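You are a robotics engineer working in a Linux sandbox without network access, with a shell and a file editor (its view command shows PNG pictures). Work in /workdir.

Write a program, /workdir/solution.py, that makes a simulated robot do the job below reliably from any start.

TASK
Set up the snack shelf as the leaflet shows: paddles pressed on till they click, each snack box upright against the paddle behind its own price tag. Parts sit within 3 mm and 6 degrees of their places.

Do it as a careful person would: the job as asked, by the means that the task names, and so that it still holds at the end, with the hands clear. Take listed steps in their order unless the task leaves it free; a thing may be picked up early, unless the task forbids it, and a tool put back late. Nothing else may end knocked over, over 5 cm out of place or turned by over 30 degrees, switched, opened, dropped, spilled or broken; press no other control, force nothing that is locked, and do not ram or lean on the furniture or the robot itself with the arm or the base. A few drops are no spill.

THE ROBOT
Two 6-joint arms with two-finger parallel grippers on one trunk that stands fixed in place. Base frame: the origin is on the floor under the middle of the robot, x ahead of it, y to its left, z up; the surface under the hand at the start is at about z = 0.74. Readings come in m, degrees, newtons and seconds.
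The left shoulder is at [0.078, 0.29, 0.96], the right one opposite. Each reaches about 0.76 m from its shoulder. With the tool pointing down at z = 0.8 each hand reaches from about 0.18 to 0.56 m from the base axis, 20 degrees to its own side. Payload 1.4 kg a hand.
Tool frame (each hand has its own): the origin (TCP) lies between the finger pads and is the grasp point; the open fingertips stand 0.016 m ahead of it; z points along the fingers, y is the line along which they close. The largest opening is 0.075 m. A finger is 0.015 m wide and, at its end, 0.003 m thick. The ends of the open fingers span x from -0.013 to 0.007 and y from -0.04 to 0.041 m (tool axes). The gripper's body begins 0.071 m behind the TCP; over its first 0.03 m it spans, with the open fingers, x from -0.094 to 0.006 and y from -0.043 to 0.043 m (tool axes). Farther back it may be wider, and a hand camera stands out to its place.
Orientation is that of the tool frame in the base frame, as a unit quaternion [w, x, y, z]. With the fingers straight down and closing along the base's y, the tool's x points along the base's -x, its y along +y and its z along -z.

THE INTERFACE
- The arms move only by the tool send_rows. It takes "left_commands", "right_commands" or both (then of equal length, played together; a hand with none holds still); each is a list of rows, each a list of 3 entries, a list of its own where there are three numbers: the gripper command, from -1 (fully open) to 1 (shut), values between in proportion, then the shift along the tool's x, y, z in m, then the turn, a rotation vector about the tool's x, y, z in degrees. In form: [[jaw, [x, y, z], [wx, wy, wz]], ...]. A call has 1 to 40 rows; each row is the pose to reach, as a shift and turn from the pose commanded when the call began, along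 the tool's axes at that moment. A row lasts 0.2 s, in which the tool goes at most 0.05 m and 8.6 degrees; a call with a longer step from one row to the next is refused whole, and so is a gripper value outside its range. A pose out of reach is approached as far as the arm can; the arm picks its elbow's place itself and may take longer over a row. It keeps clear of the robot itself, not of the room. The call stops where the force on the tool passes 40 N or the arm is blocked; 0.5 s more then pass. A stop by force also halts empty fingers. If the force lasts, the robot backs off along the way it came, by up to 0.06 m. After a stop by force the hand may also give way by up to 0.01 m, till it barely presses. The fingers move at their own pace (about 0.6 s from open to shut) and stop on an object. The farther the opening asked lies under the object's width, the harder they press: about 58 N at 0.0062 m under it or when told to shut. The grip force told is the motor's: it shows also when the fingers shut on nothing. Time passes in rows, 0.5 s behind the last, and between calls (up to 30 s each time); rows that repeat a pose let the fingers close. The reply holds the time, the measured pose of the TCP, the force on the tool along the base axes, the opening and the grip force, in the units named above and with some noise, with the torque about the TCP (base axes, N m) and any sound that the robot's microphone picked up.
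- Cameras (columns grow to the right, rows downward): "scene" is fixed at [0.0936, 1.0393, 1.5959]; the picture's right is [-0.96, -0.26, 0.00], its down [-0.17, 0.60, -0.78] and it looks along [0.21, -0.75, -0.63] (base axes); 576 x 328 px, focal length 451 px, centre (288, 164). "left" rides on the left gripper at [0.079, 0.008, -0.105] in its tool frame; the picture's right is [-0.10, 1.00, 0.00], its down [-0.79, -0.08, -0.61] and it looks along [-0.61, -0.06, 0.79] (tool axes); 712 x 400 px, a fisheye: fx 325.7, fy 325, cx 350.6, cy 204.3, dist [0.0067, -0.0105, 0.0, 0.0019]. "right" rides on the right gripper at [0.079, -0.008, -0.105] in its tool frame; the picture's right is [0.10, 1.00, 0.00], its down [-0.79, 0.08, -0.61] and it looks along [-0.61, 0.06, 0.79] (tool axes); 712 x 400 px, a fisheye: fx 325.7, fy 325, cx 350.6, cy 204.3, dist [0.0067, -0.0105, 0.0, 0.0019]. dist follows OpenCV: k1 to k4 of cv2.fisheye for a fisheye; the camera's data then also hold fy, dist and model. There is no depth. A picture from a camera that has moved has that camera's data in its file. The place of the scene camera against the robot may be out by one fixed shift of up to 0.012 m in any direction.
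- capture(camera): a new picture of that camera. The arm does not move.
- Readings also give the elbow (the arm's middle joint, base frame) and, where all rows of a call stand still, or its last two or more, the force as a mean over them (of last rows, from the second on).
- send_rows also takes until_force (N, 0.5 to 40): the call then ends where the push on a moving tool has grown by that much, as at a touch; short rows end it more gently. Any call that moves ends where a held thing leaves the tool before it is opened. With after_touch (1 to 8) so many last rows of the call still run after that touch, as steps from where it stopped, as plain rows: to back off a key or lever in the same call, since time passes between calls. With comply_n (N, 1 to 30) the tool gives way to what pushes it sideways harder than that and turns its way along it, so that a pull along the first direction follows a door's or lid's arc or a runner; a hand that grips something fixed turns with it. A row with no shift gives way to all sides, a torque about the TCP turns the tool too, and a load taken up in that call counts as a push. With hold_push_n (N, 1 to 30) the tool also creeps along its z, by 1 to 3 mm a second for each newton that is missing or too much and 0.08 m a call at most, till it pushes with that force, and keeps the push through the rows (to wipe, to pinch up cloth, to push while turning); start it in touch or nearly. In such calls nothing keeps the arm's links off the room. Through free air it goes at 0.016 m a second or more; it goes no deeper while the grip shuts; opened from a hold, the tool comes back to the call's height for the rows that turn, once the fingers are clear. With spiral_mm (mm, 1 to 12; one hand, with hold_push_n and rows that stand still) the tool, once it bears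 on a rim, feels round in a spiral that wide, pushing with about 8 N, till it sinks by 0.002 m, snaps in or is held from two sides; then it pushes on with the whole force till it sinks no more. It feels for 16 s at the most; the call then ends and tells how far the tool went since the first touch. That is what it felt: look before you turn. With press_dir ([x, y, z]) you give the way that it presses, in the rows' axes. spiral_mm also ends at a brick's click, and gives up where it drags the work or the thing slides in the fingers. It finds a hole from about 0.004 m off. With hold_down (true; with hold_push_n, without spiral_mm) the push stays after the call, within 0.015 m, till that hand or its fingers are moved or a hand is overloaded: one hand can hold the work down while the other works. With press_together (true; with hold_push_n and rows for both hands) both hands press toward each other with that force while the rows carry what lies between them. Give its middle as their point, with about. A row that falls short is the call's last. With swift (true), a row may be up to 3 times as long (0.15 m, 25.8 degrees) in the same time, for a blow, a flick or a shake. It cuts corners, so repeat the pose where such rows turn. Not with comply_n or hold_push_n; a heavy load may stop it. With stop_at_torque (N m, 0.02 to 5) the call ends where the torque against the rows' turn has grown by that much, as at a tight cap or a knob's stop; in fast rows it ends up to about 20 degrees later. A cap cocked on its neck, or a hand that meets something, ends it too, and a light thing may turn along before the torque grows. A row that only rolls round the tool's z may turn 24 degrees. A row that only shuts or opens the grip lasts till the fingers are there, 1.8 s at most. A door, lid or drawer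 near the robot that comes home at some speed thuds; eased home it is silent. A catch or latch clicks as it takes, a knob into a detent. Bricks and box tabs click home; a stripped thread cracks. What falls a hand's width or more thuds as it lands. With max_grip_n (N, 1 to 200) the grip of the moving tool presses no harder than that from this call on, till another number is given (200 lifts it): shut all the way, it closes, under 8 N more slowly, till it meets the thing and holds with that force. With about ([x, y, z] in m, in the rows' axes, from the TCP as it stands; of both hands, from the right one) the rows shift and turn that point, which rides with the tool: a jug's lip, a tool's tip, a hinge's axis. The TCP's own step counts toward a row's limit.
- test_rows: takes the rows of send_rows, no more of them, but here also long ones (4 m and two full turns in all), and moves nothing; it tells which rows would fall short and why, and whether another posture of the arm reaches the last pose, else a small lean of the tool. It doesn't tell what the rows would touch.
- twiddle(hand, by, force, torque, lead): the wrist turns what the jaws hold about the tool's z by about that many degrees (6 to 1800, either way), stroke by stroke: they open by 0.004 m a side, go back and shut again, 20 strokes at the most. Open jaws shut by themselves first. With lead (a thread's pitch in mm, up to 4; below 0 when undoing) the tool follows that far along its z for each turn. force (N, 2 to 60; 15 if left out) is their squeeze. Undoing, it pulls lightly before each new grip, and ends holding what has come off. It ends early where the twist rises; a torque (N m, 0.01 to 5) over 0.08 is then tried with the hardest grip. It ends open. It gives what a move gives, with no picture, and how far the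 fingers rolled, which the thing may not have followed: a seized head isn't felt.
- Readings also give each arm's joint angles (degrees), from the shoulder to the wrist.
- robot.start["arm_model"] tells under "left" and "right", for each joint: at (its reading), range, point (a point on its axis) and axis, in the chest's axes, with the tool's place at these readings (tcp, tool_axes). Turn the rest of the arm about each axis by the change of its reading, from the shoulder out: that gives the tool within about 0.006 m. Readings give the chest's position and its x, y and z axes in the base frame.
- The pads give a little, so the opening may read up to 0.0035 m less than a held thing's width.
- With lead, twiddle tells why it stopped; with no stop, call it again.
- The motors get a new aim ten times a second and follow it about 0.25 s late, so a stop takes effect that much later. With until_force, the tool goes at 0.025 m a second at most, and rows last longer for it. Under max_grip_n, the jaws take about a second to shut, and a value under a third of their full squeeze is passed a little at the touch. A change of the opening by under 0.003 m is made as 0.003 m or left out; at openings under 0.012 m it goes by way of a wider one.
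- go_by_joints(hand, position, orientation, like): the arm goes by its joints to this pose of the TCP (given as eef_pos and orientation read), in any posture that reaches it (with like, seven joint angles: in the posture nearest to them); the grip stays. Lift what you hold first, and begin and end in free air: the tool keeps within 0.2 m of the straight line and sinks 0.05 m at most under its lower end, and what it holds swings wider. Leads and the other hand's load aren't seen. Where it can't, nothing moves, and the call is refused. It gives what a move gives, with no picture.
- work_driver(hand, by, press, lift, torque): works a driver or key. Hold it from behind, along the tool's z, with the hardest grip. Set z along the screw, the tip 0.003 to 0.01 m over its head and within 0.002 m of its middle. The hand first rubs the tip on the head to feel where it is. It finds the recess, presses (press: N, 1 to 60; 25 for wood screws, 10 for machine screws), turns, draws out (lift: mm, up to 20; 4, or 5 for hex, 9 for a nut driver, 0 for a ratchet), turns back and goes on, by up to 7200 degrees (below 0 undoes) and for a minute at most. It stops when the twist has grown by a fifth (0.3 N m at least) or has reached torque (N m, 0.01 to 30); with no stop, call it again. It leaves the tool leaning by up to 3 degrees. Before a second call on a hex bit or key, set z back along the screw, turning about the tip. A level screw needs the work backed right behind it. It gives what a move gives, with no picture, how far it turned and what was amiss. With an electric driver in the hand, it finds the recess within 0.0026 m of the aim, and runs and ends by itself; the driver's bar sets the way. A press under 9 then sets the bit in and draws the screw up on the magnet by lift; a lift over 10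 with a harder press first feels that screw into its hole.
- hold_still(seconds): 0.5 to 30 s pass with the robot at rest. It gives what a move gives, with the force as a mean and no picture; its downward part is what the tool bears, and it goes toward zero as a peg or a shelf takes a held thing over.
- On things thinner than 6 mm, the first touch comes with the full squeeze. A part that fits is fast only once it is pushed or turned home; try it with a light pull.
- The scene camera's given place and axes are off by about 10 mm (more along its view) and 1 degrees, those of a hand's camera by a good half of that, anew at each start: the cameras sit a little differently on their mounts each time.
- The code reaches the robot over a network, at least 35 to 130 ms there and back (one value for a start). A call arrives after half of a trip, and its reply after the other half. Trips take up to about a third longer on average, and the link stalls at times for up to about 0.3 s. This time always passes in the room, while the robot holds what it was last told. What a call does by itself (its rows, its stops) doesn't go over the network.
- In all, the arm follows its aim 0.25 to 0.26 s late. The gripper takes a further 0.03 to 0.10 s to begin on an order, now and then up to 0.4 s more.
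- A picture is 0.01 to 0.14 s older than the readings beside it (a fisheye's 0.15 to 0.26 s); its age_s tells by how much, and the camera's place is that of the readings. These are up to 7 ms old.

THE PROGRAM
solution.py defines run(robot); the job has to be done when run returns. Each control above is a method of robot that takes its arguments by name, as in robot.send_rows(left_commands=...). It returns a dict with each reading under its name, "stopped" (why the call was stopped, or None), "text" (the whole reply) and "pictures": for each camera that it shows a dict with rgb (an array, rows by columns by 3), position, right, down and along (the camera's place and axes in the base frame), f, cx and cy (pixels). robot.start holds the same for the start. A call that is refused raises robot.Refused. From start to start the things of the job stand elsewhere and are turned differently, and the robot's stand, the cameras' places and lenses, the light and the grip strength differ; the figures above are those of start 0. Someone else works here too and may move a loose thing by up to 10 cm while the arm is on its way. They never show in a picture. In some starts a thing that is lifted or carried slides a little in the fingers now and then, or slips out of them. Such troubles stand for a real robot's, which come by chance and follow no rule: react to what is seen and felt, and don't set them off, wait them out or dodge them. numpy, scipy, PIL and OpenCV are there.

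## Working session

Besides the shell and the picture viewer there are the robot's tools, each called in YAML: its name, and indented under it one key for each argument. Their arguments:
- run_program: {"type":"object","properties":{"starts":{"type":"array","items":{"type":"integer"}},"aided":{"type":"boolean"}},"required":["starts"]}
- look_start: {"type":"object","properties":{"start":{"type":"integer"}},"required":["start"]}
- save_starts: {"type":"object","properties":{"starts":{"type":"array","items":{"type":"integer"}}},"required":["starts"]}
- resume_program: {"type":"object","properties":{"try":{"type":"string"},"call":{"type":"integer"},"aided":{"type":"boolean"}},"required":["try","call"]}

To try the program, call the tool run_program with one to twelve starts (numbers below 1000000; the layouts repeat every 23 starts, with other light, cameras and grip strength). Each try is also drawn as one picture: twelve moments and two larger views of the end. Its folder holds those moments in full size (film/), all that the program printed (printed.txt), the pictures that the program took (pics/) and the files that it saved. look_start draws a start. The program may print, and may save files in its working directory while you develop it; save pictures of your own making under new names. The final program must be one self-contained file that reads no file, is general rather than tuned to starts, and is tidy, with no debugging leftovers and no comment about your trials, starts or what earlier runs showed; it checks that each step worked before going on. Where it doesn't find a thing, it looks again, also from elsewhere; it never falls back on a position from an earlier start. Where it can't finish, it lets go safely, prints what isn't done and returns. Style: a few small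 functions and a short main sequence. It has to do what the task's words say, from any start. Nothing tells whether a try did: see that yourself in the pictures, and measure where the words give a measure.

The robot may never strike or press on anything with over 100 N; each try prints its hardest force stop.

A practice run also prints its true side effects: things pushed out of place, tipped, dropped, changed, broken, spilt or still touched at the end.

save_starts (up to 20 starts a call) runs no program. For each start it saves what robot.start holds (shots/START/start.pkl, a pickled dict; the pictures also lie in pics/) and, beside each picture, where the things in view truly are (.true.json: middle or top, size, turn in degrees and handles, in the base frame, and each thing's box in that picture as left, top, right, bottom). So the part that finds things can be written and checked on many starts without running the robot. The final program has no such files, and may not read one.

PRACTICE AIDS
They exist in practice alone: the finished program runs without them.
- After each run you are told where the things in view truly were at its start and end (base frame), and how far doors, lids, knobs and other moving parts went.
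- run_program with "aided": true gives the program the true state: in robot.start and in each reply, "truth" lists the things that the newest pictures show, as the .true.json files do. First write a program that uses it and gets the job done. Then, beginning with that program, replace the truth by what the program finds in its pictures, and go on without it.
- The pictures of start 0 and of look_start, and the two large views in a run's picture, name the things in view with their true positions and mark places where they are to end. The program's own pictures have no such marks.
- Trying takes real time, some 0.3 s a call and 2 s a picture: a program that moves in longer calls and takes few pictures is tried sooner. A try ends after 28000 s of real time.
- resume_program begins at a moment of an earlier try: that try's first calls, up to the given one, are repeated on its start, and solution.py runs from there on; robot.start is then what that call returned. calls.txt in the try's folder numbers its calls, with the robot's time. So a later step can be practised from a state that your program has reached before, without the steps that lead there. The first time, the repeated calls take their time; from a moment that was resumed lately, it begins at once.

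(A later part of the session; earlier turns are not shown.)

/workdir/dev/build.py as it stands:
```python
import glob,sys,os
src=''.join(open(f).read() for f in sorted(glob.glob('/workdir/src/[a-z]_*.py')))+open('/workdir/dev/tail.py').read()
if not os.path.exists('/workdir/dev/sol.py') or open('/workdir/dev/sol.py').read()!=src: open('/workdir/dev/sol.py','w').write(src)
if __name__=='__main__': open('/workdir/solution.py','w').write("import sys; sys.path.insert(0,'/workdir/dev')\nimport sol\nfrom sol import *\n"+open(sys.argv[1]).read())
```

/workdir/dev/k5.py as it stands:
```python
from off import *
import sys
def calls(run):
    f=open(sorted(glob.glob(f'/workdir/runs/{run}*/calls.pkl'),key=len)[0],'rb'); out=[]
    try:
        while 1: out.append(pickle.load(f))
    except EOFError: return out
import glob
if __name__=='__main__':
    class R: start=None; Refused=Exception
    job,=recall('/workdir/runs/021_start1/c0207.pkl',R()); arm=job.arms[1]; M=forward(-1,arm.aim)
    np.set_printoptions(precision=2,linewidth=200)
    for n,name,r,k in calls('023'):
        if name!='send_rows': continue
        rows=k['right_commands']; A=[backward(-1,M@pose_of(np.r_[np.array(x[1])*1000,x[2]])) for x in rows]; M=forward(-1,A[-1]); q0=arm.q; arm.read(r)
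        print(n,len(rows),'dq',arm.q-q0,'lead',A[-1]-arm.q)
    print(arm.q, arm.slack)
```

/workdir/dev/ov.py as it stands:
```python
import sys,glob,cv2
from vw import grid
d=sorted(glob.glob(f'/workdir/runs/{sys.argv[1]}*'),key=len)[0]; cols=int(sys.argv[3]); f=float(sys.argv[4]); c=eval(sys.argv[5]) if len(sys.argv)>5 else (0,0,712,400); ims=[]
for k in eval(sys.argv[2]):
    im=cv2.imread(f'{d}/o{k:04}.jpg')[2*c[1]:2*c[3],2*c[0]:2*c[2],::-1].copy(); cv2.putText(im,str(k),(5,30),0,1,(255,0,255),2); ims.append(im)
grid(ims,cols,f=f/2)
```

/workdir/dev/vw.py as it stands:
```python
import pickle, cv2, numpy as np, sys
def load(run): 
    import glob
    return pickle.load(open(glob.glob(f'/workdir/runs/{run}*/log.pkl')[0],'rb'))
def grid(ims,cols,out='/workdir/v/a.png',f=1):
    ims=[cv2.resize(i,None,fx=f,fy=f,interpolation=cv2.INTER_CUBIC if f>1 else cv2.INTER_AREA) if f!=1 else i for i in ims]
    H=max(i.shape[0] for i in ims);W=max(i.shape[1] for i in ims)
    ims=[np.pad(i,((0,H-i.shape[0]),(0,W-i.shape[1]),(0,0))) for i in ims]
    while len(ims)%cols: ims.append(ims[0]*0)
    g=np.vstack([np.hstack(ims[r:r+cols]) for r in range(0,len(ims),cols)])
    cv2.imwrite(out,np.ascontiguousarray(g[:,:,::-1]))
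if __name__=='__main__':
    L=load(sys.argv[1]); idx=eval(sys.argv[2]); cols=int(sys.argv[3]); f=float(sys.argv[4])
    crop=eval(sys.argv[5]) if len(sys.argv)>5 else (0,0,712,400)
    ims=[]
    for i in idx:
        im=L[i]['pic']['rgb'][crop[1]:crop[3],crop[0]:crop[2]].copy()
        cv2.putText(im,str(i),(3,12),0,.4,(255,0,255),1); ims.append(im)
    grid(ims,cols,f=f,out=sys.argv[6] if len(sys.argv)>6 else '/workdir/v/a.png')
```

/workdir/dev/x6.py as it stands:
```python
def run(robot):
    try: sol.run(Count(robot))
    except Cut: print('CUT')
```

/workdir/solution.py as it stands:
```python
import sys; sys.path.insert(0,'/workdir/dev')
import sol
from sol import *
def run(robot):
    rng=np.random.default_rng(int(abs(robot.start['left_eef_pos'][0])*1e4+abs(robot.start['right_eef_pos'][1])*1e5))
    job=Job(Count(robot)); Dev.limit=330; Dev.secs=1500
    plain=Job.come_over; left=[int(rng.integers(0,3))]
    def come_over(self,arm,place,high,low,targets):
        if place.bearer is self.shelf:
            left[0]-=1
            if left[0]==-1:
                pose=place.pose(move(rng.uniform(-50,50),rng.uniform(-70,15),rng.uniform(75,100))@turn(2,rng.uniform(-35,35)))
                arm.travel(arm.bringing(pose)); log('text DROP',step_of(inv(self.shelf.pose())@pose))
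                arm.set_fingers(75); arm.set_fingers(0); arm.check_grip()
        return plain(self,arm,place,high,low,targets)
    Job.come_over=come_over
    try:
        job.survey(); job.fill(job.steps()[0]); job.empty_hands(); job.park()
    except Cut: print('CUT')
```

run_program:
  starts: [0,1,5,6,13,44]
  aided: true

```text
start 0: the program ran to its end; ended at 492 s after 235 calls; force stops 0; side effects: none; picture: runs/041_start0/film.png
truly, at the start (base frame, m): spare snack shelf middle [0.463, 0.004, 0.775], turned -90.0 degrees; lane divider middle [0.496, -0.168, 0.775], turned -85.0 degrees; lane divider middle [0.5, -0.212, 0.775], turned -85.0 degrees; pusher track middle [0.387, 0.244, 0.755], turned 104.0 degrees; yellow price tag middle [0.313, -0.238, 0.761], turned -106.0 degrees; yellow oat bites box middle [0.336, 0.411, 0.787], turned -74.0 degrees; pusher track middle [0.246, 0.07, 0.755], turned 154.0 degrees; red price tag middle [0.244, -0.218, 0.761], turned -106.0 degrees; red raisins box middle [0.465, 0.372, 0.787], turned -108.0 degrees; pusher track middle [0.606, 0.259, 0.755], turned 48.0 degrees; green price tag middle [0.279, -0.228, 0.761], turned -106.0 degrees; green apple chips box middle [0.404, -0.392, 0.787], turned -63.0 degrees; pusher paddle middle [0.675, -0.221, 0.753], turned 33.0 degrees; pusher paddle middle [0.589, -0.316, 0.777], turned -72.0 degrees; pusher paddle middle [0.409, -0.291, 0.777], turned -98.0 degrees; tag block middle [0.279, -0.228, 0.747], turned -106.0 degrees
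truly, at the end (base frame, m): spare snack shelf middle [0.463, 0.004, 0.775], turned -90.0 degrees; lane divider middle [0.496, -0.168, 0.775], turned -85.0 degrees; lane divider middle [0.5, -0.212, 0.775], turned -85.0 degrees; pusher track middle [0.467, 0.004, 0.767], turned -90.0 degrees; yellow price tag middle [0.313, -0.238, 0.761], turned -106.0 degrees; yellow oat bites box middle [0.336, 0.411, 0.787], turned -74.0 degrees; pusher track middle [0.468, -0.085, 0.767], turned -90.0 degrees; red price tag middle [0.244, -0.218, 0.761], turned -106.0 degrees; red raisins box middle [0.465, 0.372, 0.787], turned -108.0 degrees; pusher track middle [0.467, 0.095, 0.767], turned -89.0 degrees; green price tag middle [0.279, -0.228, 0.761], turned -106.0 degrees; green apple chips box middle [0.404, -0.392, 0.787], turned -63.0 degrees; pusher paddle middle [0.675, -0.221, 0.753], turned 33.0 degrees; pusher paddle middle [0.589, -0.316, 0.777], turned -72.0 degrees; pusher paddle middle [0.409, -0.291, 0.777], turned -98.0 degrees; tag block middle [0.279, -0.228, 0.747], turned -106.0 degrees
truly, parts that move: deposit bin drawer slides from 0 (shut) to 260 (open) mm: 0 at the start, 0 to 0 on the way, 0 at the end

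start 1: the program ran to its end; ended at 436 s after 211 calls; force stops 0; side effects: none; picture: runs/041_start1/film.png
truly, at the start (base frame, m): spare snack shelf middle [0.52, 0.057, 0.775], turned -89.0 degrees; lane divider middle [0.485, -0.143, 0.775], turned -76.0 degrees; lane divider middle [0.495, -0.186, 0.775], turned -76.0 degrees; pusher track middle [0.312, 0.31, 0.755], turned 159.0 degrees; yellow price tag middle [0.401, -0.265, 0.761], turned -74.0 degrees; yellow oat bites box middle [0.447, 0.505, 0.787], turned -98.0 degrees; pusher track middle [0.54, 0.285, 0.755], turned -105.0 degrees; red price tag middle [0.332, -0.285, 0.761], turned -74.0 degrees; red raisins box middle [0.554, 0.52, 0.787], turned 153.0 degrees; pusher track middle [0.597, 0.404, 0.755], turned -104.0 degrees; green price tag middle [0.366, -0.275, 0.761], turned -74.0 degrees; green apple chips box middle [0.331, -0.382, 0.787], turned -155.0 degrees; pusher paddle middle [0.67, -0.322, 0.777], turned -59.0 degrees; pusher paddle middle [0.467, -0.309, 0.777], turned -102.0 degrees; pusher paddle middle [0.533, -0.304, 0.777], turned -85.0 degrees; tag block middle [0.366, -0.275, 0.747], turned -74.0 degrees
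truly, at the end (base frame, m): spare snack shelf middle [0.52, 0.057, 0.775], turned -89.0 degrees; lane divider middle [0.485, -0.143, 0.775], turned -76.0 degrees; lane divider middle [0.495, -0.186, 0.775], turned -76.0 degrees; pusher track middle [0.525, 0.057, 0.767], turned -89.0 degrees; yellow price tag middle [0.401, -0.265, 0.761], turned -74.0 degrees; yellow oat bites box middle [0.447, 0.505, 0.787], turned -98.0 degrees; pusher track middle [0.525, -0.033, 0.767], turned -90.0 degrees; red price tag middle [0.332, -0.285, 0.761], turned -74.0 degrees; red raisins box middle [0.554, 0.52, 0.787], turned 153.0 degrees; pusher track middle [0.523, 0.147, 0.767], turned -89.0 degrees; green price tag middle [0.366, -0.275, 0.761], turned -74.0 degrees; green apple chips box middle [0.331, -0.382, 0.787], turned -155.0 degrees; pusher paddle middle [0.67, -0.322, 0.777], turned -59.0 degrees; pusher paddle middle [0.467, -0.309, 0.777], turned -102.0 degrees; pusher paddle middle [0.533, -0.304, 0.777], turned -85.0 degrees; tag block middle [0.366, -0.275, 0.747], turned -74.0 degrees
truly, parts that move: deposit bin drawer slides from 0 (shut) to 260 (open) mm: 0 at the start, 0 to 0 on the way, 0 at the end

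start 5: the program ran to its end; ended at 569 s after 282 calls; force stops 0; side effects: none; picture: runs/041_start5/film.png
truly, at the start (base frame, m): spare snack shelf middle [0.418, -0.092, 0.775], turned -172.0 degrees; lane divider middle [0.492, -0.236, 0.775], turned -88.0 degrees; lane divider middle [0.493, -0.28, 0.775], turned -88.0 degrees; pusher track middle [0.234, 0.196, 0.755], turned 137.0 degrees; yellow price tag middle [0.361, -0.344, 0.761], turned -95.0 degrees; yellow oat bites box middle [0.459, 0.265, 0.787], turned 131.0 degrees; pusher track middle [0.643, 0.325, 0.755], turned 13.0 degrees; red price tag middle [0.289, -0.337, 0.761], turned -95.0 degrees; red raisins box middle [0.469, 0.424, 0.787], turned 82.0 degrees; pusher track middle [0.603, 0.149, 0.755], turned 139.0 degrees; green price tag middle [0.325, -0.34, 0.761], turned -95.0 degrees; green apple chips box middle [0.352, -0.427, 0.787], turned -89.0 degrees; pusher paddle middle [0.655, -0.312, 0.777], turned -103.0 degrees; pusher paddle middle [0.536, -0.398, 0.777], turned -67.0 degrees; pusher paddle middle [0.449, -0.448, 0.777], turned -88.0 degrees; tag block middle [0.325, -0.34, 0.747], turned -95.0 degrees
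truly, at the end (base frame, m): spare snack shelf middle [0.418, -0.092, 0.775], turned -172.0 degrees; lane divider middle [0.492, -0.236, 0.775], turned -88.0 degrees; lane divider middle [0.493, -0.28, 0.775], turned -88.0 degrees; pusher track middle [0.508, -0.085, 0.767], turned -173.0 degrees; yellow price tag middle [0.361, -0.344, 0.761], turned -95.0 degrees; yellow oat bites box middle [0.459, 0.265, 0.787], turned 131.0 degrees; pusher track middle [0.329, -0.109, 0.767], turned -172.0 degrees; red price tag middle [0.289, -0.337, 0.761], turned -95.0 degrees; red raisins box middle [0.469, 0.424, 0.787], turned 82.0 degrees; pusher track middle [0.419, -0.097, 0.767], turned -172.0 degrees; green price tag middle [0.325, -0.34, 0.761], turned -95.0 degrees; green apple chips box middle [0.352, -0.427, 0.787], turned -89.0 degrees; pusher paddle middle [0.655, -0.312, 0.777], turned -103.0 degrees; pusher paddle middle [0.536, -0.398, 0.777], turned -67.0 degrees; pusher paddle middle [0.449, -0.448, 0.777], turned -88.0 degrees; tag block middle [0.325, -0.34, 0.747], turned -95.0 degrees

start 6: the program ran to its end; ended at 433 s after 237 calls; force stops 0; side effects: none; picture: runs/041_start6/film.png
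truly, at the start (base frame, m): spare snack shelf middle [0.518, -0.01, 0.775], turned -86.0 degrees; lane divider middle [0.488, -0.236, 0.775], turned -118.0 degrees; lane divider middle [0.467, -0.275, 0.775], turned -118.0 degrees; pusher track middle [0.335, -0.059, 0.755], turned 164.0 degrees; yellow price tag middle [0.476, -0.368, 0.761], turned -81.0 degrees; yellow oat bites box middle [0.363, 0.383, 0.787], turned -79.0 degrees; pusher track middle [0.289, 0.193, 0.755], turned -55.0 degrees; red price tag middle [0.405, -0.38, 0.761], turned -81.0 degrees; red raisins box middle [0.498, 0.348, 0.787], turned -178.0 degrees; pusher track middle [0.508, 0.22, 0.755], turned -127.0 degrees; green price tag middle [0.44, -0.374, 0.761], turned -81.0 degrees; green apple chips box middle [0.429, -0.472, 0.787], turned -111.0 degrees; pusher paddle middle [0.699, -0.398, 0.777], turned -57.0 degrees; pusher paddle middle [0.602, -0.318, 0.777], turned -77.0 degrees; pusher paddle middle [0.59, -0.494, 0.777], turned -117.0 degrees; tag block middle [0.44, -0.374, 0.747], turned -81.0 degrees
truly, at the end (base frame, m): spare snack shelf middle [0.518, -0.01, 0.775], turned -86.0 degrees; lane divider middle [0.488, -0.236, 0.775], turned -118.0 degrees; lane divider middle [0.467, -0.275, 0.775], turned -118.0 degrees; pusher track middle [0.516, 0.081, 0.767], turned -86.0 degrees; yellow price tag middle [0.476, -0.368, 0.761], turned -81.0 degrees; yellow oat bites box middle [0.363, 0.383, 0.787], turned -79.0 degrees; pusher track middle [0.528, -0.099, 0.767], turned -87.0 degrees; red price tag middle [0.405, -0.38, 0.761], turned -81.0 degrees; red raisins box middle [0.498, 0.348, 0.787], turned -178.0 degrees; pusher track middle [0.523, -0.009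, 0.767], turned -86.0 degrees; green price tag middle [0.44, -0.374, 0.761], turned -81.0 degrees; green apple chips box middle [0.429, -0.472, 0.787], turned -111.0 degrees; pusher paddle middle [0.699, -0.398, 0.777], turned -57.0 degrees; pusher paddle middle [0.602, -0.318, 0.777], turned -77.0 degrees; pusher paddle middle [0.59, -0.494, 0.777], turned -117.0 degrees; tag block middle [0.44, -0.374, 0.747], turned -81.0 degrees

start 13: the program ran to its end; ended at 528 s after 259 calls; force stops 0; side effects: none; picture: runs/041_start13/film.png
truly, at the start (base frame, m): spare snack shelf middle [0.494, -0.062, 0.775], turned -84.0 degrees; lane divider middle [0.457, -0.256, 0.775], turned -93.0 degrees; lane divider middle [0.455, -0.3, 0.775], turned -93.0 degrees; pusher track middle [0.521, 0.173, 0.755], turned 86.0 degrees; yellow price tag middle [0.491, -0.365, 0.761], turned -90.0 degrees; yellow oat bites box middle [0.341, 0.393, 0.787], turned -54.0 degrees; pusher track middle [0.332, 0.021, 0.755], turned 170.0 degrees; red price tag middle [0.419, -0.365, 0.761], turned -90.0 degrees; red raisins box middle [0.396, 0.273, 0.787], turned -97.0 degrees; pusher track middle [0.653, 0.278, 0.755], turned -175.0 degrees; green price tag middle [0.455, -0.365, 0.761], turned -90.0 degrees; green apple chips box middle [0.479, -0.493, 0.787], turned -78.0 degrees; pusher paddle middle [0.6, -0.322, 0.777], turned -88.0 degrees; pusher paddle middle [0.596, -0.392, 0.777], turned -92.0 degrees; pusher paddle middle [0.564, -0.473, 0.777], turned -53.0 degrees; tag block middle [0.455, -0.365, 0.747], turned -90.0 degrees
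truly, at the end (base frame, m): spare snack shelf middle [0.494, -0.062, 0.775], turned -84.0 degrees; lane divider middle [0.457, -0.256, 0.775], turned -93.0 degrees; lane divider middle [0.455, -0.3, 0.775], turned -93.0 degrees; pusher track middle [0.49, 0.029, 0.767], turned -84.0 degrees; yellow price tag middle [0.491, -0.365, 0.761], turned -90.0 degrees; yellow oat bites box middle [0.341, 0.393, 0.787], turned -54.0 degrees; pusher track middle [0.508, -0.151, 0.767], turned -84.0 degrees; red price tag middle [0.419, -0.365, 0.761], turned -90.0 degrees; red raisins box middle [0.396, 0.273, 0.787], turned -97.0 degrees; pusher track middle [0.499, -0.061, 0.767], turned -84.0 degrees; green price tag middle [0.455, -0.365, 0.761], turned -90.0 degrees; green apple chips box middle [0.479, -0.493, 0.787], turned -78.0 degrees; pusher paddle middle [0.6, -0.322, 0.777], turned -88.0 degrees; pusher paddle middle [0.596, -0.392, 0.777], turned -92.0 degrees; pusher paddle middle [0.564, -0.473, 0.777], turned -53.0 degrees; tag block middle [0.455, -0.365, 0.747], turned -90.0 degrees

start 44: the program ran to its end; ended at 388 s after 191 calls; force stops 0; side effects: none; picture: runs/041_start44/film.png
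truly, at the start (base frame, m): spare snack shelf middle [0.477, 0.005, 0.775], turned -92.0 degrees; lane divider middle [0.385, -0.189, 0.775], turned -93.0 degrees; lane divider middle [0.382, -0.233, 0.775], turned -93.0 degrees; pusher track middle [0.491, 0.204, 0.755], turned -105.0 degrees; yellow price tag middle [0.397, -0.3, 0.761], turned -84.0 degrees; yellow oat bites box middle [0.392, 0.464, 0.787], turned 162.0 degrees; pusher track middle [0.259, 0.212, 0.755], turned 159.0 degrees; red price tag middle [0.325, -0.308, 0.761], turned -84.0 degrees; red raisins box middle [0.573, 0.415, 0.787], turned -57.0 degrees; pusher track middle [0.435, 0.324, 0.755], turned -95.0 degrees; green price tag middle [0.361, -0.304, 0.761], turned -84.0 degrees; green apple chips box middle [0.339, -0.434, 0.787], turned -134.0 degrees; pusher paddle middle [0.629, -0.326, 0.753], turned 117.0 degrees; pusher paddle middle [0.454, -0.306, 0.777], turned -95.0 degrees; pusher paddle middle [0.503, -0.433, 0.753], turned -135.0 degrees; tag block middle [0.361, -0.304, 0.747], turned -84.0 degrees
truly, at the end (base frame, m): spare snack shelf middle [0.477, 0.005, 0.775], turned -92.0 degrees; lane divider middle [0.385, -0.189, 0.775], turned -93.0 degrees; lane divider middle [0.382, -0.233, 0.775], turned -93.0 degrees; pusher track middle [0.482, 0.005, 0.767], turned -92.0 degrees; yellow price tag middle [0.397, -0.3, 0.761], turned -84.0 degrees; yellow oat bites box middle [0.392, 0.464, 0.787], turned 162.0 degrees; pusher track middle [0.485, 0.095, 0.767], turned -92.0 degrees; red price tag middle [0.325, -0.308, 0.761], turned -84.0 degrees; red raisins box middle [0.573, 0.415, 0.787], turned -57.0 degrees; pusher track middle [0.479, -0.085, 0.767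], turned -92.0 degrees; green price tag middle [0.361, -0.304, 0.761], turned -84.0 degrees; green apple chips box middle [0.339, -0.434, 0.787], turned -134.0 degrees; pusher paddle middle [0.629, -0.326, 0.753], turned 117.0 degrees; pusher paddle middle [0.454, -0.306, 0.777], turned -95.0 degrees; pusher paddle middle [0.503, -0.433, 0.753], turned -135.0 degrees; tag block middle [0.361, -0.304, 0.747], turned -84.0 degrees
```

```bash
cd /workdir; ./sm 041 | sed 's/<[0-9]* miss [^>]*>//g'; dev/py ev.py 041 2>&1 | tail
```

```text
041_start0 | 44:trL42h 53>s | 66:trL42h 74>s | 85:trR42h 94> <95 DROP [-27.2 -37.1 107.3   0.    0.  -28.9]> !!98:MISSING track LOOK98 -track -track | 168:trR42h 176>s | 187:trL42hh 198>s | 209:trL42hh 219>s 
    end235
041_start1 | 44:trL42h 53>s | 67:trL42hh 77>s | 90:trL42h 98>s | 108:trL42h 116> <117 DROP [  5.7 -14.  108.4  -0.   -0.  -32.7]> !!120:MISSING track LOOK120 -track -track | 185:trL42hh 196>s 
    end211
041_start13 | 44:trL42hhh 57>s | 67:trR42h 76> <77 DROP [ 89.8 -23.  106.4   0.    0.  -13.1]> !!80:MISSING track LOOK80 -track -track | 150:trR42h 158>s | 168:trL42h 177>s | 187:trL42h 195>s | 208:trL9(17)hhhh 222>s | 232:trR42h 241>s 
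    end259
041_start44 | 44:trL42h 53> <54 DROP [113.5 -27.3  92.2  -0.    0.  -32.9]> !!57:MISSING track LOOK57 -track -track | 120:trR42h 128>s | 141:trL42h 150>s | 161:trL42hhh 173>s 
    end191
041_start5 | 44:trL42h 53>s | 63:trR42hh 74>s | 86:trL42h 95>s | 105:trR42h 114> <115 stopped in row 6 (right hand): the held thing left the tool; the > !!118:MISSING track LOOK118 | 138:trR42hh 148> <149 DROP [-21.8 -12.2  99.1   0.   -0.  -12.3]> !!152:MISSING track LOOK152 -track -track | 218:trR42h 226>s | 238:trL9(16)h 247>s | 257:trR42h 266>s 
    end282
041_start6 -yellow tag LOOK44 | 86:trR42h 94>s | 105:trL42hhh 118> <119 DROP [-45.9 -51.7 110.4   0.   -0.   11.2]> !!122:MISSING track LOOK122 -track -track | 191:trL42h 200>s | 211:trL42hh 221>s  
    end237
041_start0 14 landiv(127.6 27.2 -8.5 5 0) landiv(171.7 30.9 -8.5 5 0) yeltag(331.3 -64.3 -14.0 -16 0) yelbox(-317.5 -159.1 -26.5 16 0) redtag(220.9 -133.1 -14.0 -16 0) redbox(-367.6 -30.3 -26.5 -18 0) gretag(141.1 -98.2 -14.0 -16 0) grebox(306.0 -96.7 -26.5 27 0) puspad(136.9 144.5 -50.5 -57 90) puspad(231.3 57.9 -26.5 18 0) puspad(205.0 -122.0 -26.5 -8 0)
041_start1 14 landiv(154.6 -41.7 -8.5 13 0) landiv(197.7 -32.1 -8.5 13 0) yeltag(410.7 -35.0 -14.0 15 0) yelbox(-358.7 -103.2 -26.5 -9 0) redtag(340.0 -104.2 -14.0 15 0) redbox(-462.6 3.9 -26.5 62 0) gretag(240.4 -70.1 -14.0 15 0) grebox(347.0 -228.5 -26.5 -66 0) puspad(290.6 80.1 -26.5 30 0) puspad(275.4 -122.7 -26.5 -13 0) puspad(271.1 -56.7 -26.5 4 0)
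041_start13 14 landiv(144.7 -61.5 -8.5 -9 0) landiv(188.2 -67.9 -8.5 -9 0) yeltag(391.5 53.4 -14.0 -6 0) yelbox(-377.7 -141.6 -26.5 30 0) redtag(294.3 -18.3 -14.0 -6 0) redbox(-342.8 -99.0 -26.5 -13 0) gretag(207.9 17.5 -14.0 -6 0) grebox(337.7 -93.8 -26.5 6 0) puspad(179.8 12.8 -26.5 -4 0) puspad(249.0 1.8 -26.5 -8 0) puspad(326.4 -38.2 -26.5 31 0)
041_start44 14 landiv(152.1 -90.2 -8.5 -1 0) landiv(196.2 -91.6 -8.5 -1 0) yeltag(397.6 17.7 -14.0 8 0) yelbox(-365.8 -136.3 -26.5 74 0) redtag(318.1 -54.0 -14.0 8 0) redbox(-413.1 46.3 -26.5 35 0) gretag(222.9 -18.1 -14.0 8 0) grebox(353.5 -157.9 -26.5 -42 0) puspad(235.5 97.2 -50.5 29 90) puspad(221.6 -78.4 -26.5 -3 0) puspad(346.8 -25.0 -50.5 -43 90)
041_start5 14 landiv(-9.3 147.5 -8.5 84 0) landiv(-4.5 191.3 -8.5 84 0) yeltag(179.8 329.2 -14.0 77 0) yelbox(2.1 -383.7 -26.5 -57 0) redtag(160.3 312.8 -14.0 77 0) redbox(-118.8 -540.0 -26.5 74 0) gretag(35.0 320.5 -14.0 77 0) grebox(19.7 288.0 -26.5 83 0) puspad(-115.8 183.1 -26.5 69 0) puspad(13.5 252.6 -26.5 -75 0) puspad(16.4 290.7 -26.5 84 0)
041_start6 14 landiv(178.9 -49.5 -8.5 -32 0) landiv(216.5 -73.1 -8.5 -32 0) yeltag(444.9 21.7 -14.0 5 0) yelbox(-312.0 -163.5 -26.5 7 0) redtag(362.1 -49.9 -14.0 5 0) redbox(-358.1 -31.2 -26.5 88 0) gretag(268.5 -14.6 -14.0 5 0) grebox(365.5 -154.4 -26.5 -25 0) puspad(309.6 89.0 -26.5 29 0) puspad(223.3 -2.5 -26.5 9 0) puspad(398.1 -26.2 -26.5 -31 0)
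```

```bash
cd /workdir; dev/py build.py x6.py
```

```text
(no output)
```

run_program:
  starts: [74,80,97,101,103,104]
  aided: true

```text
start 74: the program ran to its end; ended at 1162 s after 493 calls; force stops 0; side effects: none; picture: runs/042_start74/film.png
truly, at the start (base frame, m): spare snack shelf middle [0.418, -0.092, 0.775], turned -172.0 degrees; lane divider middle [0.492, -0.236, 0.775], turned -88.0 degrees; lane divider middle [0.493, -0.28, 0.775], turned -88.0 degrees; pusher track middle [0.234, 0.196, 0.755], turned 137.0 degrees; yellow price tag middle [0.361, -0.344, 0.761], turned -95.0 degrees; yellow oat bites box middle [0.459, 0.265, 0.787], turned 131.0 degrees; pusher track middle [0.643, 0.325, 0.755], turned 13.0 degrees; red price tag middle [0.289, -0.337, 0.761], turned -95.0 degrees; red raisins box middle [0.469, 0.424, 0.787], turned 82.0 degrees; pusher track middle [0.603, 0.149, 0.755], turned 139.0 degrees; green price tag middle [0.325, -0.34, 0.761], turned -95.0 degrees; green apple chips box middle [0.352, -0.427, 0.787], turned -89.0 degrees; pusher paddle middle [0.655, -0.312, 0.777], turned -103.0 degrees; pusher paddle middle [0.536, -0.398, 0.777], turned -67.0 degrees; pusher paddle middle [0.449, -0.448, 0.777], turned -88.0 degrees; tag block middle [0.325, -0.34, 0.747], turned -95.0 degrees
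truly, at the end (base frame, m): spare snack shelf middle [0.418, -0.092, 0.775], turned -172.0 degrees; lane divider middle [0.374, -0.103, 0.783], turned 8.0 degrees; lane divider middle [0.464, -0.091, 0.783], turned 8.0 degrees; pusher track middle [0.508, -0.085, 0.767], turned -173.0 degrees; yellow price tag middle [0.495, 0.007, 0.775], turned 8.0 degrees; yellow oat bites box middle [0.512, -0.114, 0.813], turned 9.0 degrees; pusher track middle [0.33, -0.109, 0.767], turned -173.0 degrees; red price tag middle [0.406, -0.006, 0.775], turned 8.0 degrees; red raisins box middle [0.423, -0.127, 0.813], turned 8.0 degrees; pusher track middle [0.419, -0.097, 0.767], turned -172.0 degrees; green price tag middle [0.317, -0.018, 0.775], turned 8.0 degrees; green apple chips box middle [0.336, -0.139, 0.813], turned 8.0 degrees; pusher paddle middle [0.427, -0.158, 0.804], turned -172.0 degrees; pusher paddle middle [0.338, -0.17, 0.804], turned -172.0 degrees; pusher paddle middle [0.515, -0.146, 0.804], turned -172.0 degrees; tag block middle [0.335, -0.343, 0.747], turned -96.0 degrees
The shelf is set up.

start 80: the program ran to its end; ended at 851 s after 436 calls; force stops 0; side effects: none; picture: runs/042_start80/film.png
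truly, at the start (base frame, m): spare snack shelf middle [0.462, -0.104, 0.775], turned 173.0 degrees; lane divider middle [0.597, -0.252, 0.775], turned -91.0 degrees; lane divider middle [0.597, -0.296, 0.775], turned -91.0 degrees; pusher track middle [0.584, 0.065, 0.755], turned 86.0 degrees; yellow price tag middle [0.371, -0.371, 0.761], turned -79.0 degrees; yellow oat bites box middle [0.435, 0.306, 0.787], turned 22.0 degrees; pusher track middle [0.356, 0.178, 0.755], turned 13.0 degrees; red price tag middle [0.3, -0.385, 0.761], turned -79.0 degrees; red raisins box middle [0.507, 0.328, 0.787], turned -90.0 degrees; pusher track middle [0.724, 0.248, 0.755], turned 111.0 degrees; green price tag middle [0.336, -0.378, 0.761], turned -79.0 degrees; green apple chips box middle [0.483, -0.397, 0.787], turned -78.0 degrees; pusher paddle middle [0.641, -0.453, 0.777], turned -111.0 degrees; pusher paddle middle [0.561, -0.42, 0.777], turned -62.0 degrees; pusher paddle middle [0.42, -0.528, 0.777], turned -92.0 degrees; tag block middle [0.336, -0.378, 0.747], turned -79.0 degrees
truly, at the end (base frame, m): spare snack shelf middle [0.365, -0.12, 0.775], turned 174.0 degrees; lane divider middle [0.597, -0.252, 0.775], turned -91.0 degrees; lane divider middle [0.597, -0.296, 0.775], turned -91.0 degrees; pusher track middle [0.364, -0.124, 0.767], turned 173.0 degrees; yellow price tag middle [0.371, -0.371, 0.761], turned -79.0 degrees; yellow oat bites box middle [0.435, 0.306, 0.787], turned 22.0 degrees; pusher track middle [0.541, -0.148, 0.755], turned 173.0 degrees; red price tag middle [0.3, -0.385, 0.761], turned -79.0 degrees; red raisins box middle [0.507, 0.328, 0.787], turned -90.0 degrees; pusher track middle [0.275, -0.115, 0.767],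 turned 173.0 degrees; green price tag middle [0.336, -0.378, 0.761], turned -79.0 degrees; green apple chips box middle [0.483, -0.397, 0.787], turned -78.0 degrees; pusher paddle middle [0.641, -0.453, 0.777], turned -111.0 degrees; pusher paddle middle [0.561, -0.42, 0.777], turned -62.0 degrees; pusher paddle middle [0.42, -0.528, 0.777], turned -92.0 degrees; tag block middle [0.336, -0.378, 0.747], turned -79.0 degrees
Not in place: track, paddle, paddle, paddle, divider, divider, yellow tag, red tag, green tag, yellow box, red box, green box

start 97: the program ran to its end; ended at 1130 s after 492 calls; force stops 0; side effects: none; picture: runs/042_start97/film.png
truly, at the start (base frame, m): spare snack shelf middle [0.418, -0.092, 0.775], turned -172.0 degrees; lane divider middle [0.492, -0.236, 0.775], turned -88.0 degrees; lane divider middle [0.493, -0.28, 0.775], turned -88.0 degrees; pusher track middle [0.234, 0.196, 0.755], turned 137.0 degrees; yellow price tag middle [0.361, -0.344, 0.761], turned -95.0 degrees; yellow oat bites box middle [0.459, 0.265, 0.787], turned 131.0 degrees; pusher track middle [0.643, 0.325, 0.755], turned 13.0 degrees; red price tag middle [0.289, -0.337, 0.761], turned -95.0 degrees; red raisins box middle [0.469, 0.424, 0.787], turned 82.0 degrees; pusher track middle [0.603, 0.149, 0.755], turned 139.0 degrees; green price tag middle [0.325, -0.34, 0.761], turned -95.0 degrees; green apple chips box middle [0.352, -0.427, 0.787], turned -89.0 degrees; pusher paddle middle [0.655, -0.312, 0.777], turned -103.0 degrees; pusher paddle middle [0.536, -0.398, 0.777], turned -67.0 degrees; pusher paddle middle [0.449, -0.448, 0.777], turned -88.0 degrees; tag block middle [0.325, -0.34, 0.747], turned -95.0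 degrees
truly, at the end (base frame, m): spare snack shelf middle [0.418, -0.092, 0.775], turned -172.0 degrees; lane divider middle [0.463, -0.091, 0.783], turned 8.0 degrees; lane divider middle [0.374, -0.103, 0.783], turned 8.0 degrees; pusher track middle [0.508, -0.085, 0.767], turned -173.0 degrees; yellow price tag middle [0.495, 0.006, 0.775], turned 7.0 degrees; yellow oat bites box middle [0.512, -0.115, 0.813], turned 8.0 degrees; pusher track middle [0.33, -0.109, 0.767], turned -173.0 degrees; red price tag middle [0.406, -0.006, 0.775], turned 8.0 degrees; red raisins box middle [0.423, -0.127, 0.813], turned 7.0 degrees; pusher track middle [0.419, -0.097, 0.767], turned -173.0 degrees; green price tag middle [0.317, -0.018, 0.775], turned 7.0 degrees; green apple chips box middle [0.333, -0.139, 0.813], turned 8.0 degrees; pusher paddle middle [0.426, -0.158, 0.804], turned -173.0 degrees; pusher paddle middle [0.337, -0.17, 0.804], turned -172.0 degrees; pusher paddle middle [0.516, -0.146, 0.804], turned -172.0 degrees; tag block middle [0.325, -0.34, 0.747], turned -96.0 degrees
The shelf is set up.

start 101: the program ran to its end; ended at 1751 s after 729 calls; force stops 0; side effects: none; picture: runs/042_start101/film.png
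truly, at the start (base frame, m): spare snack shelf middle [0.493, -0.131, 0.775], turned 5.0 degrees; lane divider middle [0.457, -0.279, 0.775], turned -101.0 degrees; lane divider middle [0.448, -0.322, 0.775], turned -101.0 degrees; pusher track middle [0.318, 0.046, 0.755], turned -88.0 degrees; yellow price tag middle [0.484, -0.409, 0.761], turned -95.0 degrees; yellow oat bites box middle [0.448, 0.293, 0.787], turned -80.0 degrees; pusher track middle [0.581, 0.242, 0.755], turned -172.0 degrees; red price tag middle [0.412, -0.403, 0.761], turned -95.0 degrees; red raisins box middle [0.507, 0.328, 0.787], turned -90.0 degrees; pusher track middle [0.311, 0.209, 0.755], turned 7.0 degrees; green price tag middle [0.448, -0.406, 0.761], turned -95.0 degrees; green apple chips box middle [0.429, -0.542, 0.787], turned -60.0 degrees; pusher paddle middle [0.637, -0.305, 0.753], turned 37.0 degrees; pusher paddle middle [0.541, -0.402, 0.753], turned 1.0 degrees; pusher paddle middle [0.529, -0.504, 0.777], turned -109.0 degrees; tag block middle [0.448, -0.406, 0.747], turned -95.0 degrees
truly, at the end (base frame, m): spare snack shelf middle [0.493, -0.131, 0.775], turned 5.0 degrees; lane divider middle [0.448, -0.129, 0.783], turned -175.0 degrees; lane divider middle [0.537, -0.122, 0.783], turned 5.0 degrees; pusher track middle [0.582, -0.118, 0.767], turned 5.0 degrees; yellow price tag middle [0.41, -0.226, 0.775], turned -175.0 degrees; yellow oat bites box middle [0.401, -0.104, 0.813], turned -176.0 degrees; pusher track middle [0.403, -0.133, 0.767], turned 5.0 degrees; red price tag middle [0.5, -0.218, 0.775], turned -175.0 degrees; red raisins box middle [0.491, -0.096, 0.813], turned -175.0 degrees; pusher track middle [0.492, -0.126, 0.767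], turned 5.0 degrees; green price tag middle [0.589, -0.211, 0.775], turned 5.0 degrees; green apple chips box middle [0.58, -0.088, 0.813], turned 5.0 degrees; pusher paddle middle [0.397, -0.073, 0.804], turned 4.0 degrees; pusher paddle middle [0.487, -0.065, 0.804], turned 4.0 degrees; pusher paddle middle [0.576, -0.057, 0.804], turned 5.0 degrees; tag block middle [0.445, -0.405, 0.747], turned -95.0 degrees
The shelf is set up.

start 103: the program ran to its end; ended at 1264 s after 511 calls; force stops 0; side effects: none; picture: runs/042_start103/film.png
truly, at the start (base frame, m): spare snack shelf middle [0.462, -0.104, 0.775], turned 173.0 degrees; lane divider middle [0.597, -0.252, 0.775], turned -91.0 degrees; lane divider middle [0.597, -0.296, 0.775], turned -91.0 degrees; pusher track middle [0.584, 0.065, 0.755], turned 86.0 degrees; yellow price tag middle [0.371, -0.371, 0.761], turned -79.0 degrees; yellow oat bites box middle [0.435, 0.306, 0.787], turned 22.0 degrees; pusher track middle [0.356, 0.178, 0.755], turned 13.0 degrees; red price tag middle [0.3, -0.385, 0.761], turned -79.0 degrees; red raisins box middle [0.507, 0.328, 0.787], turned -90.0 degrees; pusher track middle [0.724, 0.248, 0.755], turned 111.0 degrees; green price tag middle [0.336, -0.378, 0.761], turned -79.0 degrees; green apple chips box middle [0.483, -0.397, 0.787], turned -78.0 degrees; pusher paddle middle [0.641, -0.453, 0.777], turned -111.0 degrees; pusher paddle middle [0.561, -0.42, 0.777], turned -62.0 degrees; pusher paddle middle [0.42, -0.528, 0.777], turned -92.0 degrees; tag block middle [0.336, -0.378, 0.747], turned -79.0 degrees
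truly, at the end (base frame, m): spare snack shelf middle [0.462, -0.104, 0.775], turned 173.0 degrees; lane divider middle [0.417, -0.104, 0.783], turned -6.0 degrees; lane divider middle [0.506, -0.115, 0.783], turned -7.0 degrees; pusher track middle [0.551, -0.12, 0.767], turned 173.0 degrees; yellow price tag middle [0.561, -0.028, 0.775], turned -7.0 degrees; yellow oat bites box middle [0.547, -0.149, 0.813], turned -6.0 degrees; pusher track middle [0.462, -0.11, 0.767], turned 173.0 degrees; red price tag middle [0.472, -0.018, 0.775], turned -7.0 degrees; red raisins box middle [0.458, -0.139, 0.813], turned 173.0 degrees; pusher track middle [0.372, -0.099, 0.767], turned 173.0 degrees; green price tag middle [0.382, -0.008, 0.775], turned -7.0 degrees; green apple chips box middle [0.37, -0.129, 0.813], turned -6.0 degrees; pusher paddle middle [0.364, -0.16, 0.804], turned 173.0 degrees; pusher paddle middle [0.454, -0.17, 0.804], turned 173.0 degrees; tag block middle [0.34, -0.377, 0.747], turned -80.0 degrees; divider rack middle [0.597, -0.274, 0.75], turned -2.0 degrees
The shelf is set up.

start 104: the program ran to its end; ended at 1311 s after 596 calls; force stops 1, the hardest at 40 N; side effects: none; picture: runs/042_start104/film.png
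truly, at the start (base frame, m): spare snack shelf middle [0.508, -0.134, 0.775], turned 14.0 degrees; lane divider middle [0.458, -0.298, 0.775], turned -87.0 degrees; lane divider middle [0.461, -0.342, 0.775], turned -87.0 degrees; pusher track middle [0.573, 0.089, 0.755], turned -85.0 degrees; yellow price tag middle [0.399, -0.411, 0.761], turned -84.0 degrees; yellow oat bites box middle [0.412, 0.276, 0.787], turned -83.0 degrees; pusher track middle [0.557, 0.186, 0.755], turned -106.0 degrees; red price tag middle [0.327, -0.419, 0.761], turned -84.0 degrees; red raisins box middle [0.483, 0.299, 0.787], turned 8.0 degrees; pusher track middle [0.459, 0.418, 0.755], turned 76.0 degrees; green price tag middle [0.363, -0.415, 0.761], turned -84.0 degrees; green apple chips box middle [0.421, -0.524, 0.787], turned 41.0 degrees; pusher paddle middle [0.637, -0.388, 0.753], turned 14.0 degrees; pusher paddle middle [0.483, -0.43, 0.777], turned -105.0 degrees; pusher paddle middle [0.522, -0.505, 0.777], turned -77.0 degrees; tag block middle [0.363, -0.415, 0.747], turned -84.0 degrees
truly, at the end (base frame, m): spare snack shelf middle [0.508, -0.134, 0.775], turned 14.0 degrees; lane divider middle [0.463, -0.139, 0.783], turned -166.0 degrees; lane divider middle [0.31, -0.072, 0.741], turned -5.0 degrees; pusher track middle [0.419, -0.151, 0.767], turned 14.0 degrees; yellow price tag middle [0.399, -0.411, 0.761], turned -84.0 degrees; yellow oat bites box middle [0.412, 0.276, 0.787], turned -83.0 degrees; red price tag middle [0.327, -0.419, 0.761], turned -84.0 degrees; red raisins box middle [0.483, 0.299, 0.787], turned 8.0 degrees; pusher track middle [0.594, -0.106, 0.767], turned 15.0 degrees; green price tag middle [0.363, -0.415, 0.761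], turned -84.0 degrees; green apple chips box middle [0.421, -0.524, 0.787], turned 41.0 degrees; pusher paddle middle [0.404, -0.092, 0.804], turned 14.0 degrees; pusher paddle middle [0.493, -0.07, 0.804], turned 15.0 degrees; pusher paddle middle [0.579, -0.047, 0.804], turned 14.0 degrees; tag block middle [0.363, -0.415, 0.747], turned -84.0 degrees; divider rack middle [0.46, -0.32, 0.75], turned 3.0 degrees
Not in place: divider, divider, yellow tag, red tag, green tag, yellow box, red box, green box
```

```bash
cd /workdir; ./sm 042 | sed 's/<[0-9]* miss [^>]*>//g' | cut -c1-700
```

```text
042_start101  | 43:trL42(28)hhh 56>s | 67:trR9(21)hh 78>s | 90:trR42hhhh 104>s | 115:trL42 hh 126>s | 136:trR42h 145>s 
    | 162:paR4h 170>ss* | 191:paR33(20)hh 201>s | 212:paR33h 220>s | 231:paR54hh 241>s* | 256:paR24(21)hh 266>s | 276:paR33h 284>s | 294:paR54h 302>s* 
    | 319:diR3h 327>s | 342:diR3h 350>s 
    | 369:gTR4h 377>s | 389:rTR50h 397>s | 412:yTR50h 420>s 
    | 436:rBL66h 445>s | 462:gBR36hh 473>s | 491:gBR36hhhh 505>ss | 520:gBR36hhh 532>ss | 546:gBR36hhhh | 560:gBL66hhhh 575>ssss | 606:yBL66hhh 618>s 629>s | 649:yBR66h 658>s | 673:yBR66h 681>s | 692:gBL66hhh 705>ss 
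    end729
042_start103 | 43:trR42 h 51>s | 64:trL42h 73>s | 83:trR42hh 94>s | 105:trL42(12)hh 116>s | 127:trR42 h 136>s 
    | 150:paR54h 158>s | 168:paR54h 176>s* | 192:paR54h 200>s* | 216:paR54hh 226>s | 236:paR54h 244>ss* 
    | 273:diR3h 281>s | 297:diR3h 305>s 
    | 323:yTR4h 331>s | 344:rTR4h 352>s | 364:gTR50h 372>s 
    | 389:yBL36h 398>ssss | 437:rBL66hhh 449>s | 463:yBR66h 472>s | 483:gBR66h 491>s 
    end511
042_start104 | 44:trL42(14)h 53> 58>  63> s | 76:trL42hh 86>s | 97:trR42hh 108>s | 119:trR42h 127>s 
    | 144:paR4hh 154>s* | 171:paR4h 179>s* | 196:paR24(21)h 204>s | 214:paR33hh 224>s | 237:paR54h 245>s* 
    | 265:diR3(28)hh 275>s | 292:diL3(13)hh <302 stopped in row 23 (left hand): the held thing left the tool; the > !!305:MISSING divider LOOK305 -divider | 370:diR3(28)h 378>s    ss 415>sss 447> 449>s <465 stopped in row 2 (right hand): the force on the tool passed its l> LOOK469 -divider -divider LOOK511 -divider -divider LOOK553 -divider -divider UNDONE2 end596
042_start74 | 44:trL42h 53>s | 63:trR42h 72>s | 85:trL42hhh 98>s | 108:trR42hh 119>s | 132:trL9(16)h 141>s | 151:trR42h 160>s 
    | 175:paR54h 183>s* | 200:paR54h 208>s* | 222:paR54hhh 234>s | 244:paR54h 252>s* 
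    | 269:diR3h 277>s | 290:diR3h 298>s 
    | 314:yTR4hh 324>ss | 345:rTR50h 353>s | 365:gTR50h 373>s 
    | 388:yBL66hh 399>ssss | 430:rBL66h 438>sss | 463:gBR66h 472>s 
    end493
042_start80 -divider -paddle LOOK43  | 85:trL42h 94>s | 104:trR42hh 115>s | 128:trR42hh | 137:trR42hhh | 148:trL42h 157>s | 169:trR42hh 180> !!182:MISSING shelf LOOK182 -shelf -track 250>s | 262:trL42(12) hh 273>s | 283:trR42hhhh 298>s LOOK309 LOOK351 LOOK393 UNDONE1 end436
042_start97 | 44:trL42h 53>s | 63:trR42h 72>s | 84:trL42 hhhh 99>s | 109:trR42hh 120>s | 130:trL9(16)hh 141>s | 151:trR42 !!156:MISSING track LOOK156 | 176:trR42h 184>s 
    | 198:paR54h 206>ss* | 230:paR54h 238>s* | 252:paR54 hhhh 266>s | 276:paR54h 284>s* 
    | 302:diR3h 310>s | 322:diR3h 330>s 
    | 347:yTR4h 355>s | 369:rTR50h 377>s | 391:gTR50h 399>s 
    | 414:yBL66h 423>s | 438:rBL66hh 448>s | 462:gBR66h 471>s 
    end492
```

```bash
cd /workdir; ./lg 042_start80 165 310 "CHECKP|STOCK|moved|ERR" | cut -c1-150 | head -120
```

```text
[165] fit shelf 0.49 n280 s3.0
[165] fit green tag 0.11 n8 s0.3
[165] fit yellow box 0.00 n0 s0.0
[165] fit track 0.00 n0 s0.0
[165] fit track 0.86 n267 s0.2
[165] seen [-0.5 0.5 -0.3 0. -0.1 -0.1] [ 0.6 0.5 -0.2]
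[169] fit shelf 0.53 n384 s2.1
[169] fit track 0.82 n16 s0.1
[169] fit green tag 0.12 n10 s0.0
[169] fit yellow box 0.00 n0 s0.0
[169] fit track 0.91 n302 s2.2
[169] released [-0.8 -1.5 0.1 0.5 -0. -0. ]
[169] PLAN track 1.3 right 42 to [ 429.4 -147.6 12.2]
[172] fit shelf 0.55 n323 s1.2
[172] fit yellow box 0.97 n42 s1.5
[172] fit red box 0.90 n37 s0.3
[172] fit yellow tag 0.86 n12 s0.8
[172] fit track 0.99 n336 s2.8
[174] fit shelf 0.49 n301 s2.9
[174] fit red box 0.93 n27 s0.8
[174] fit yellow box 0.96 n23 s0.5
[174] fit yellow tag 0.95 n9 s0.8
[174] fit track 1.00 n335 s1.6
[174] hover miss [-4.1 1.5 -5. -0.8 -0.3 0.2]
[176] fit shelf 0.45 n285 s1.6
[176] fit red box 0.86 n25 s0.9
[176] fit yellow box 0.93 n20 s0.5
[176] fit yellow tag 0.95 n9 s0.2
[176] fit track 1.00 n336 s0.9
[176] hover miss [-1.5 -0. -0.3 -0.1 -0.2 0.1]
[178] grip [ 0.9 -2.2 1.7 0.4 0.3 -0.2] 41.3 59.1
[180] fit shelf 0.45 n292 s2.7
[180] fit red box 0.77 n17 s1.0
[180] fit track 0.00 n0 s0.0
[180] fit yellow box 0.00 n0 s0.0
[180] fit track 0.96 n311 s1.8
[180] PLAN track 1.1 right False to [ 429.3 -147.9 12.2]
[182] fit track 0.99 n245 s3.5
[182] fit divider 0.00 n0 s0.0
[182] fit divider 0.00 n0 s0.0
[182] fit yellow tag 0.00 n0 s0.0
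[182] fit shelf 0.16 n256 s1.0
[182] fit track 0.96 n311 s0.6
[182] MISSING shelf
[182] LOOK AGAIN [ 430. -143.]
[250] PLAN track 0.1 right False to [ 338.2 -136. 12.5]
[252] fit track 0.24 n227 s2.4
[252] fit yellow tag 0.00 n0 s0.0
[252] fit divider 0.00 n0 s0.0
[252] fit green tag 0.00 n0 s0.0
[252] fit shelf 0.83 n254 s2.1
[252] WIDE track 0.7 0.95 77.9 1.86 [ 0.3 1.1 -1.2 -2.2 -0.1 -0.5]
[252] fit track 0.95 n308 s1.9
[254] fit track 0.23 n282 s3.4
[254] fit yellow tag 0.00 n0 s0.0
[254] fit green tag 0.00 n0 s0.0
[254] fit divider 0.00 n0 s0.0
[254] fit shelf 0.87 n230 s2.9
[254] fit track 0.88 n306 s0.6
[255] above [ 0.7 -2.2 0.5 -0.4 0. -0.3]
[256] above [-0. -0.1 -1.6 0.1 -0.1 0. ]
[257] sunk 0 [0.2 0.3 1.8 0.4 0.3 0.1] 2.48
[258] fit track 0.27 n284 s2.4
[258] fit yellow tag 0.00 n0 s0.0
[258] fit green tag 0.00 n0 s0.0
[258] fit divider 0.00 n0 s0.0
[258] fit shelf 0.82 n187 s2.5
[258] fit track 0.92 n308 s0.4
[258] seen [-0.8 0.4 1.7 0.2 0.4 -0.3] [1.2 0.5 2.1]
[262] fit shelf 0.84 n277 s2.6
[262] fit track 0.22 n275 s1.7
[262] fit yellow tag 0.00 n0 s0.0
[262] fit green tag 0.00 n0 s0.0
[262] fit track 0.92 n340 s2.4
[262] released [-0.3 0.1 0.5 0. -0.2 -0.2]
[262] PLAN track 12.1 left 42 to [360. 40. 0.]
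[264] EVENT miss [ 0. 0.4 -1.8 1.3 -0.2 -0. ]
[265] fit red box 0.00 n0 s0.0
[265] fit yellow box 0.00 n0 s0.0
[265] fit shelf 0.00 n0 s0.0
[265] fit track 0.00 n0 s0.0
[265] fit track 0.93 n222 s1.3
[267] fit red box 0.00 n0 s0.0
[267] fit yellow box 0.00 n0 s0.0
[267] fit shelf 0.00 n0 s0.0
[267] fit track 0.00 n0 s0.0
[267] fit track 0.87 n183 s0.7
[267] hover miss [-5.2 -1.4 -3.7 0.4 -0.3 -0. ]
[269] fit red box 0.00 n0 s0.0
[269] fit yellow box 0.00 n0 s0.0
[269] fit shelf 0.00 n0 s0.0
[269] fit track 0.00 n0 s0.0
[269] fit track 0.83 n166 s1.4
[269] hover miss [ 1.2 -1.2 -2. 0.1 0.2 0.1]
[271] grip [-1.8 0.4 3.4 0.2 -0.5 -0.1] 41.1 59.7
[273] fit red box 0.00 n0 s0.0
[273] fit yellow box 0.00 n0 s0.0
[273] fit shelf 0.00 n0 s0.0
[273] fit track 0.00 n0 s0.0
[273] fit track 0.78 n79 s1.7
[273] PLAN track 9.5 left False to [360. 40. 0.]
[275] fit shelf 0.90 n354 s4.0
[275] fit yellow box 0.87 n81 s2.7
[275] fit red box 0.53 n53 s0.9
[275] fit track 0.80 n65 s2.1
[275] fit track 0.82 n79 s0.4
[277] fit shelf 0.89 n316 s1.7
[277] fit yellow box 0.93 n70 s1.0
[277] fit red box 0.38 n53 s0.7
[277] fit track 0.91 n25 s0.7
[277] fit track 0.62 n79 s0.4
[278] sunk 0 [ 1.6 1.9 0.1 0.2 -0.1 0.1] 0.39
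[279] fit shelf 0.91 n305 s1.5
[279] fit yellow box 0.93 n71 s0.6
[279] fit red box 0.58 n53 s1.2
[279] fit divider 1.00 n18 s0.6
[279] fit track 0.71 n79 s0.4
[279] seen [ 2.2 1.6 0.4 0. -0.1 0.2] [2.5 1.7 0.5]
[283] fit shelf 0.87 n367 s2.2
[283] fit track 0.97 n106 s1.2
```

```bash
cd /workdir; dev/py ov.py 042_start80 "[172,176,180,182]" 2 0.6 "(0,0,1424,800)"
```

```text
(no output)
```

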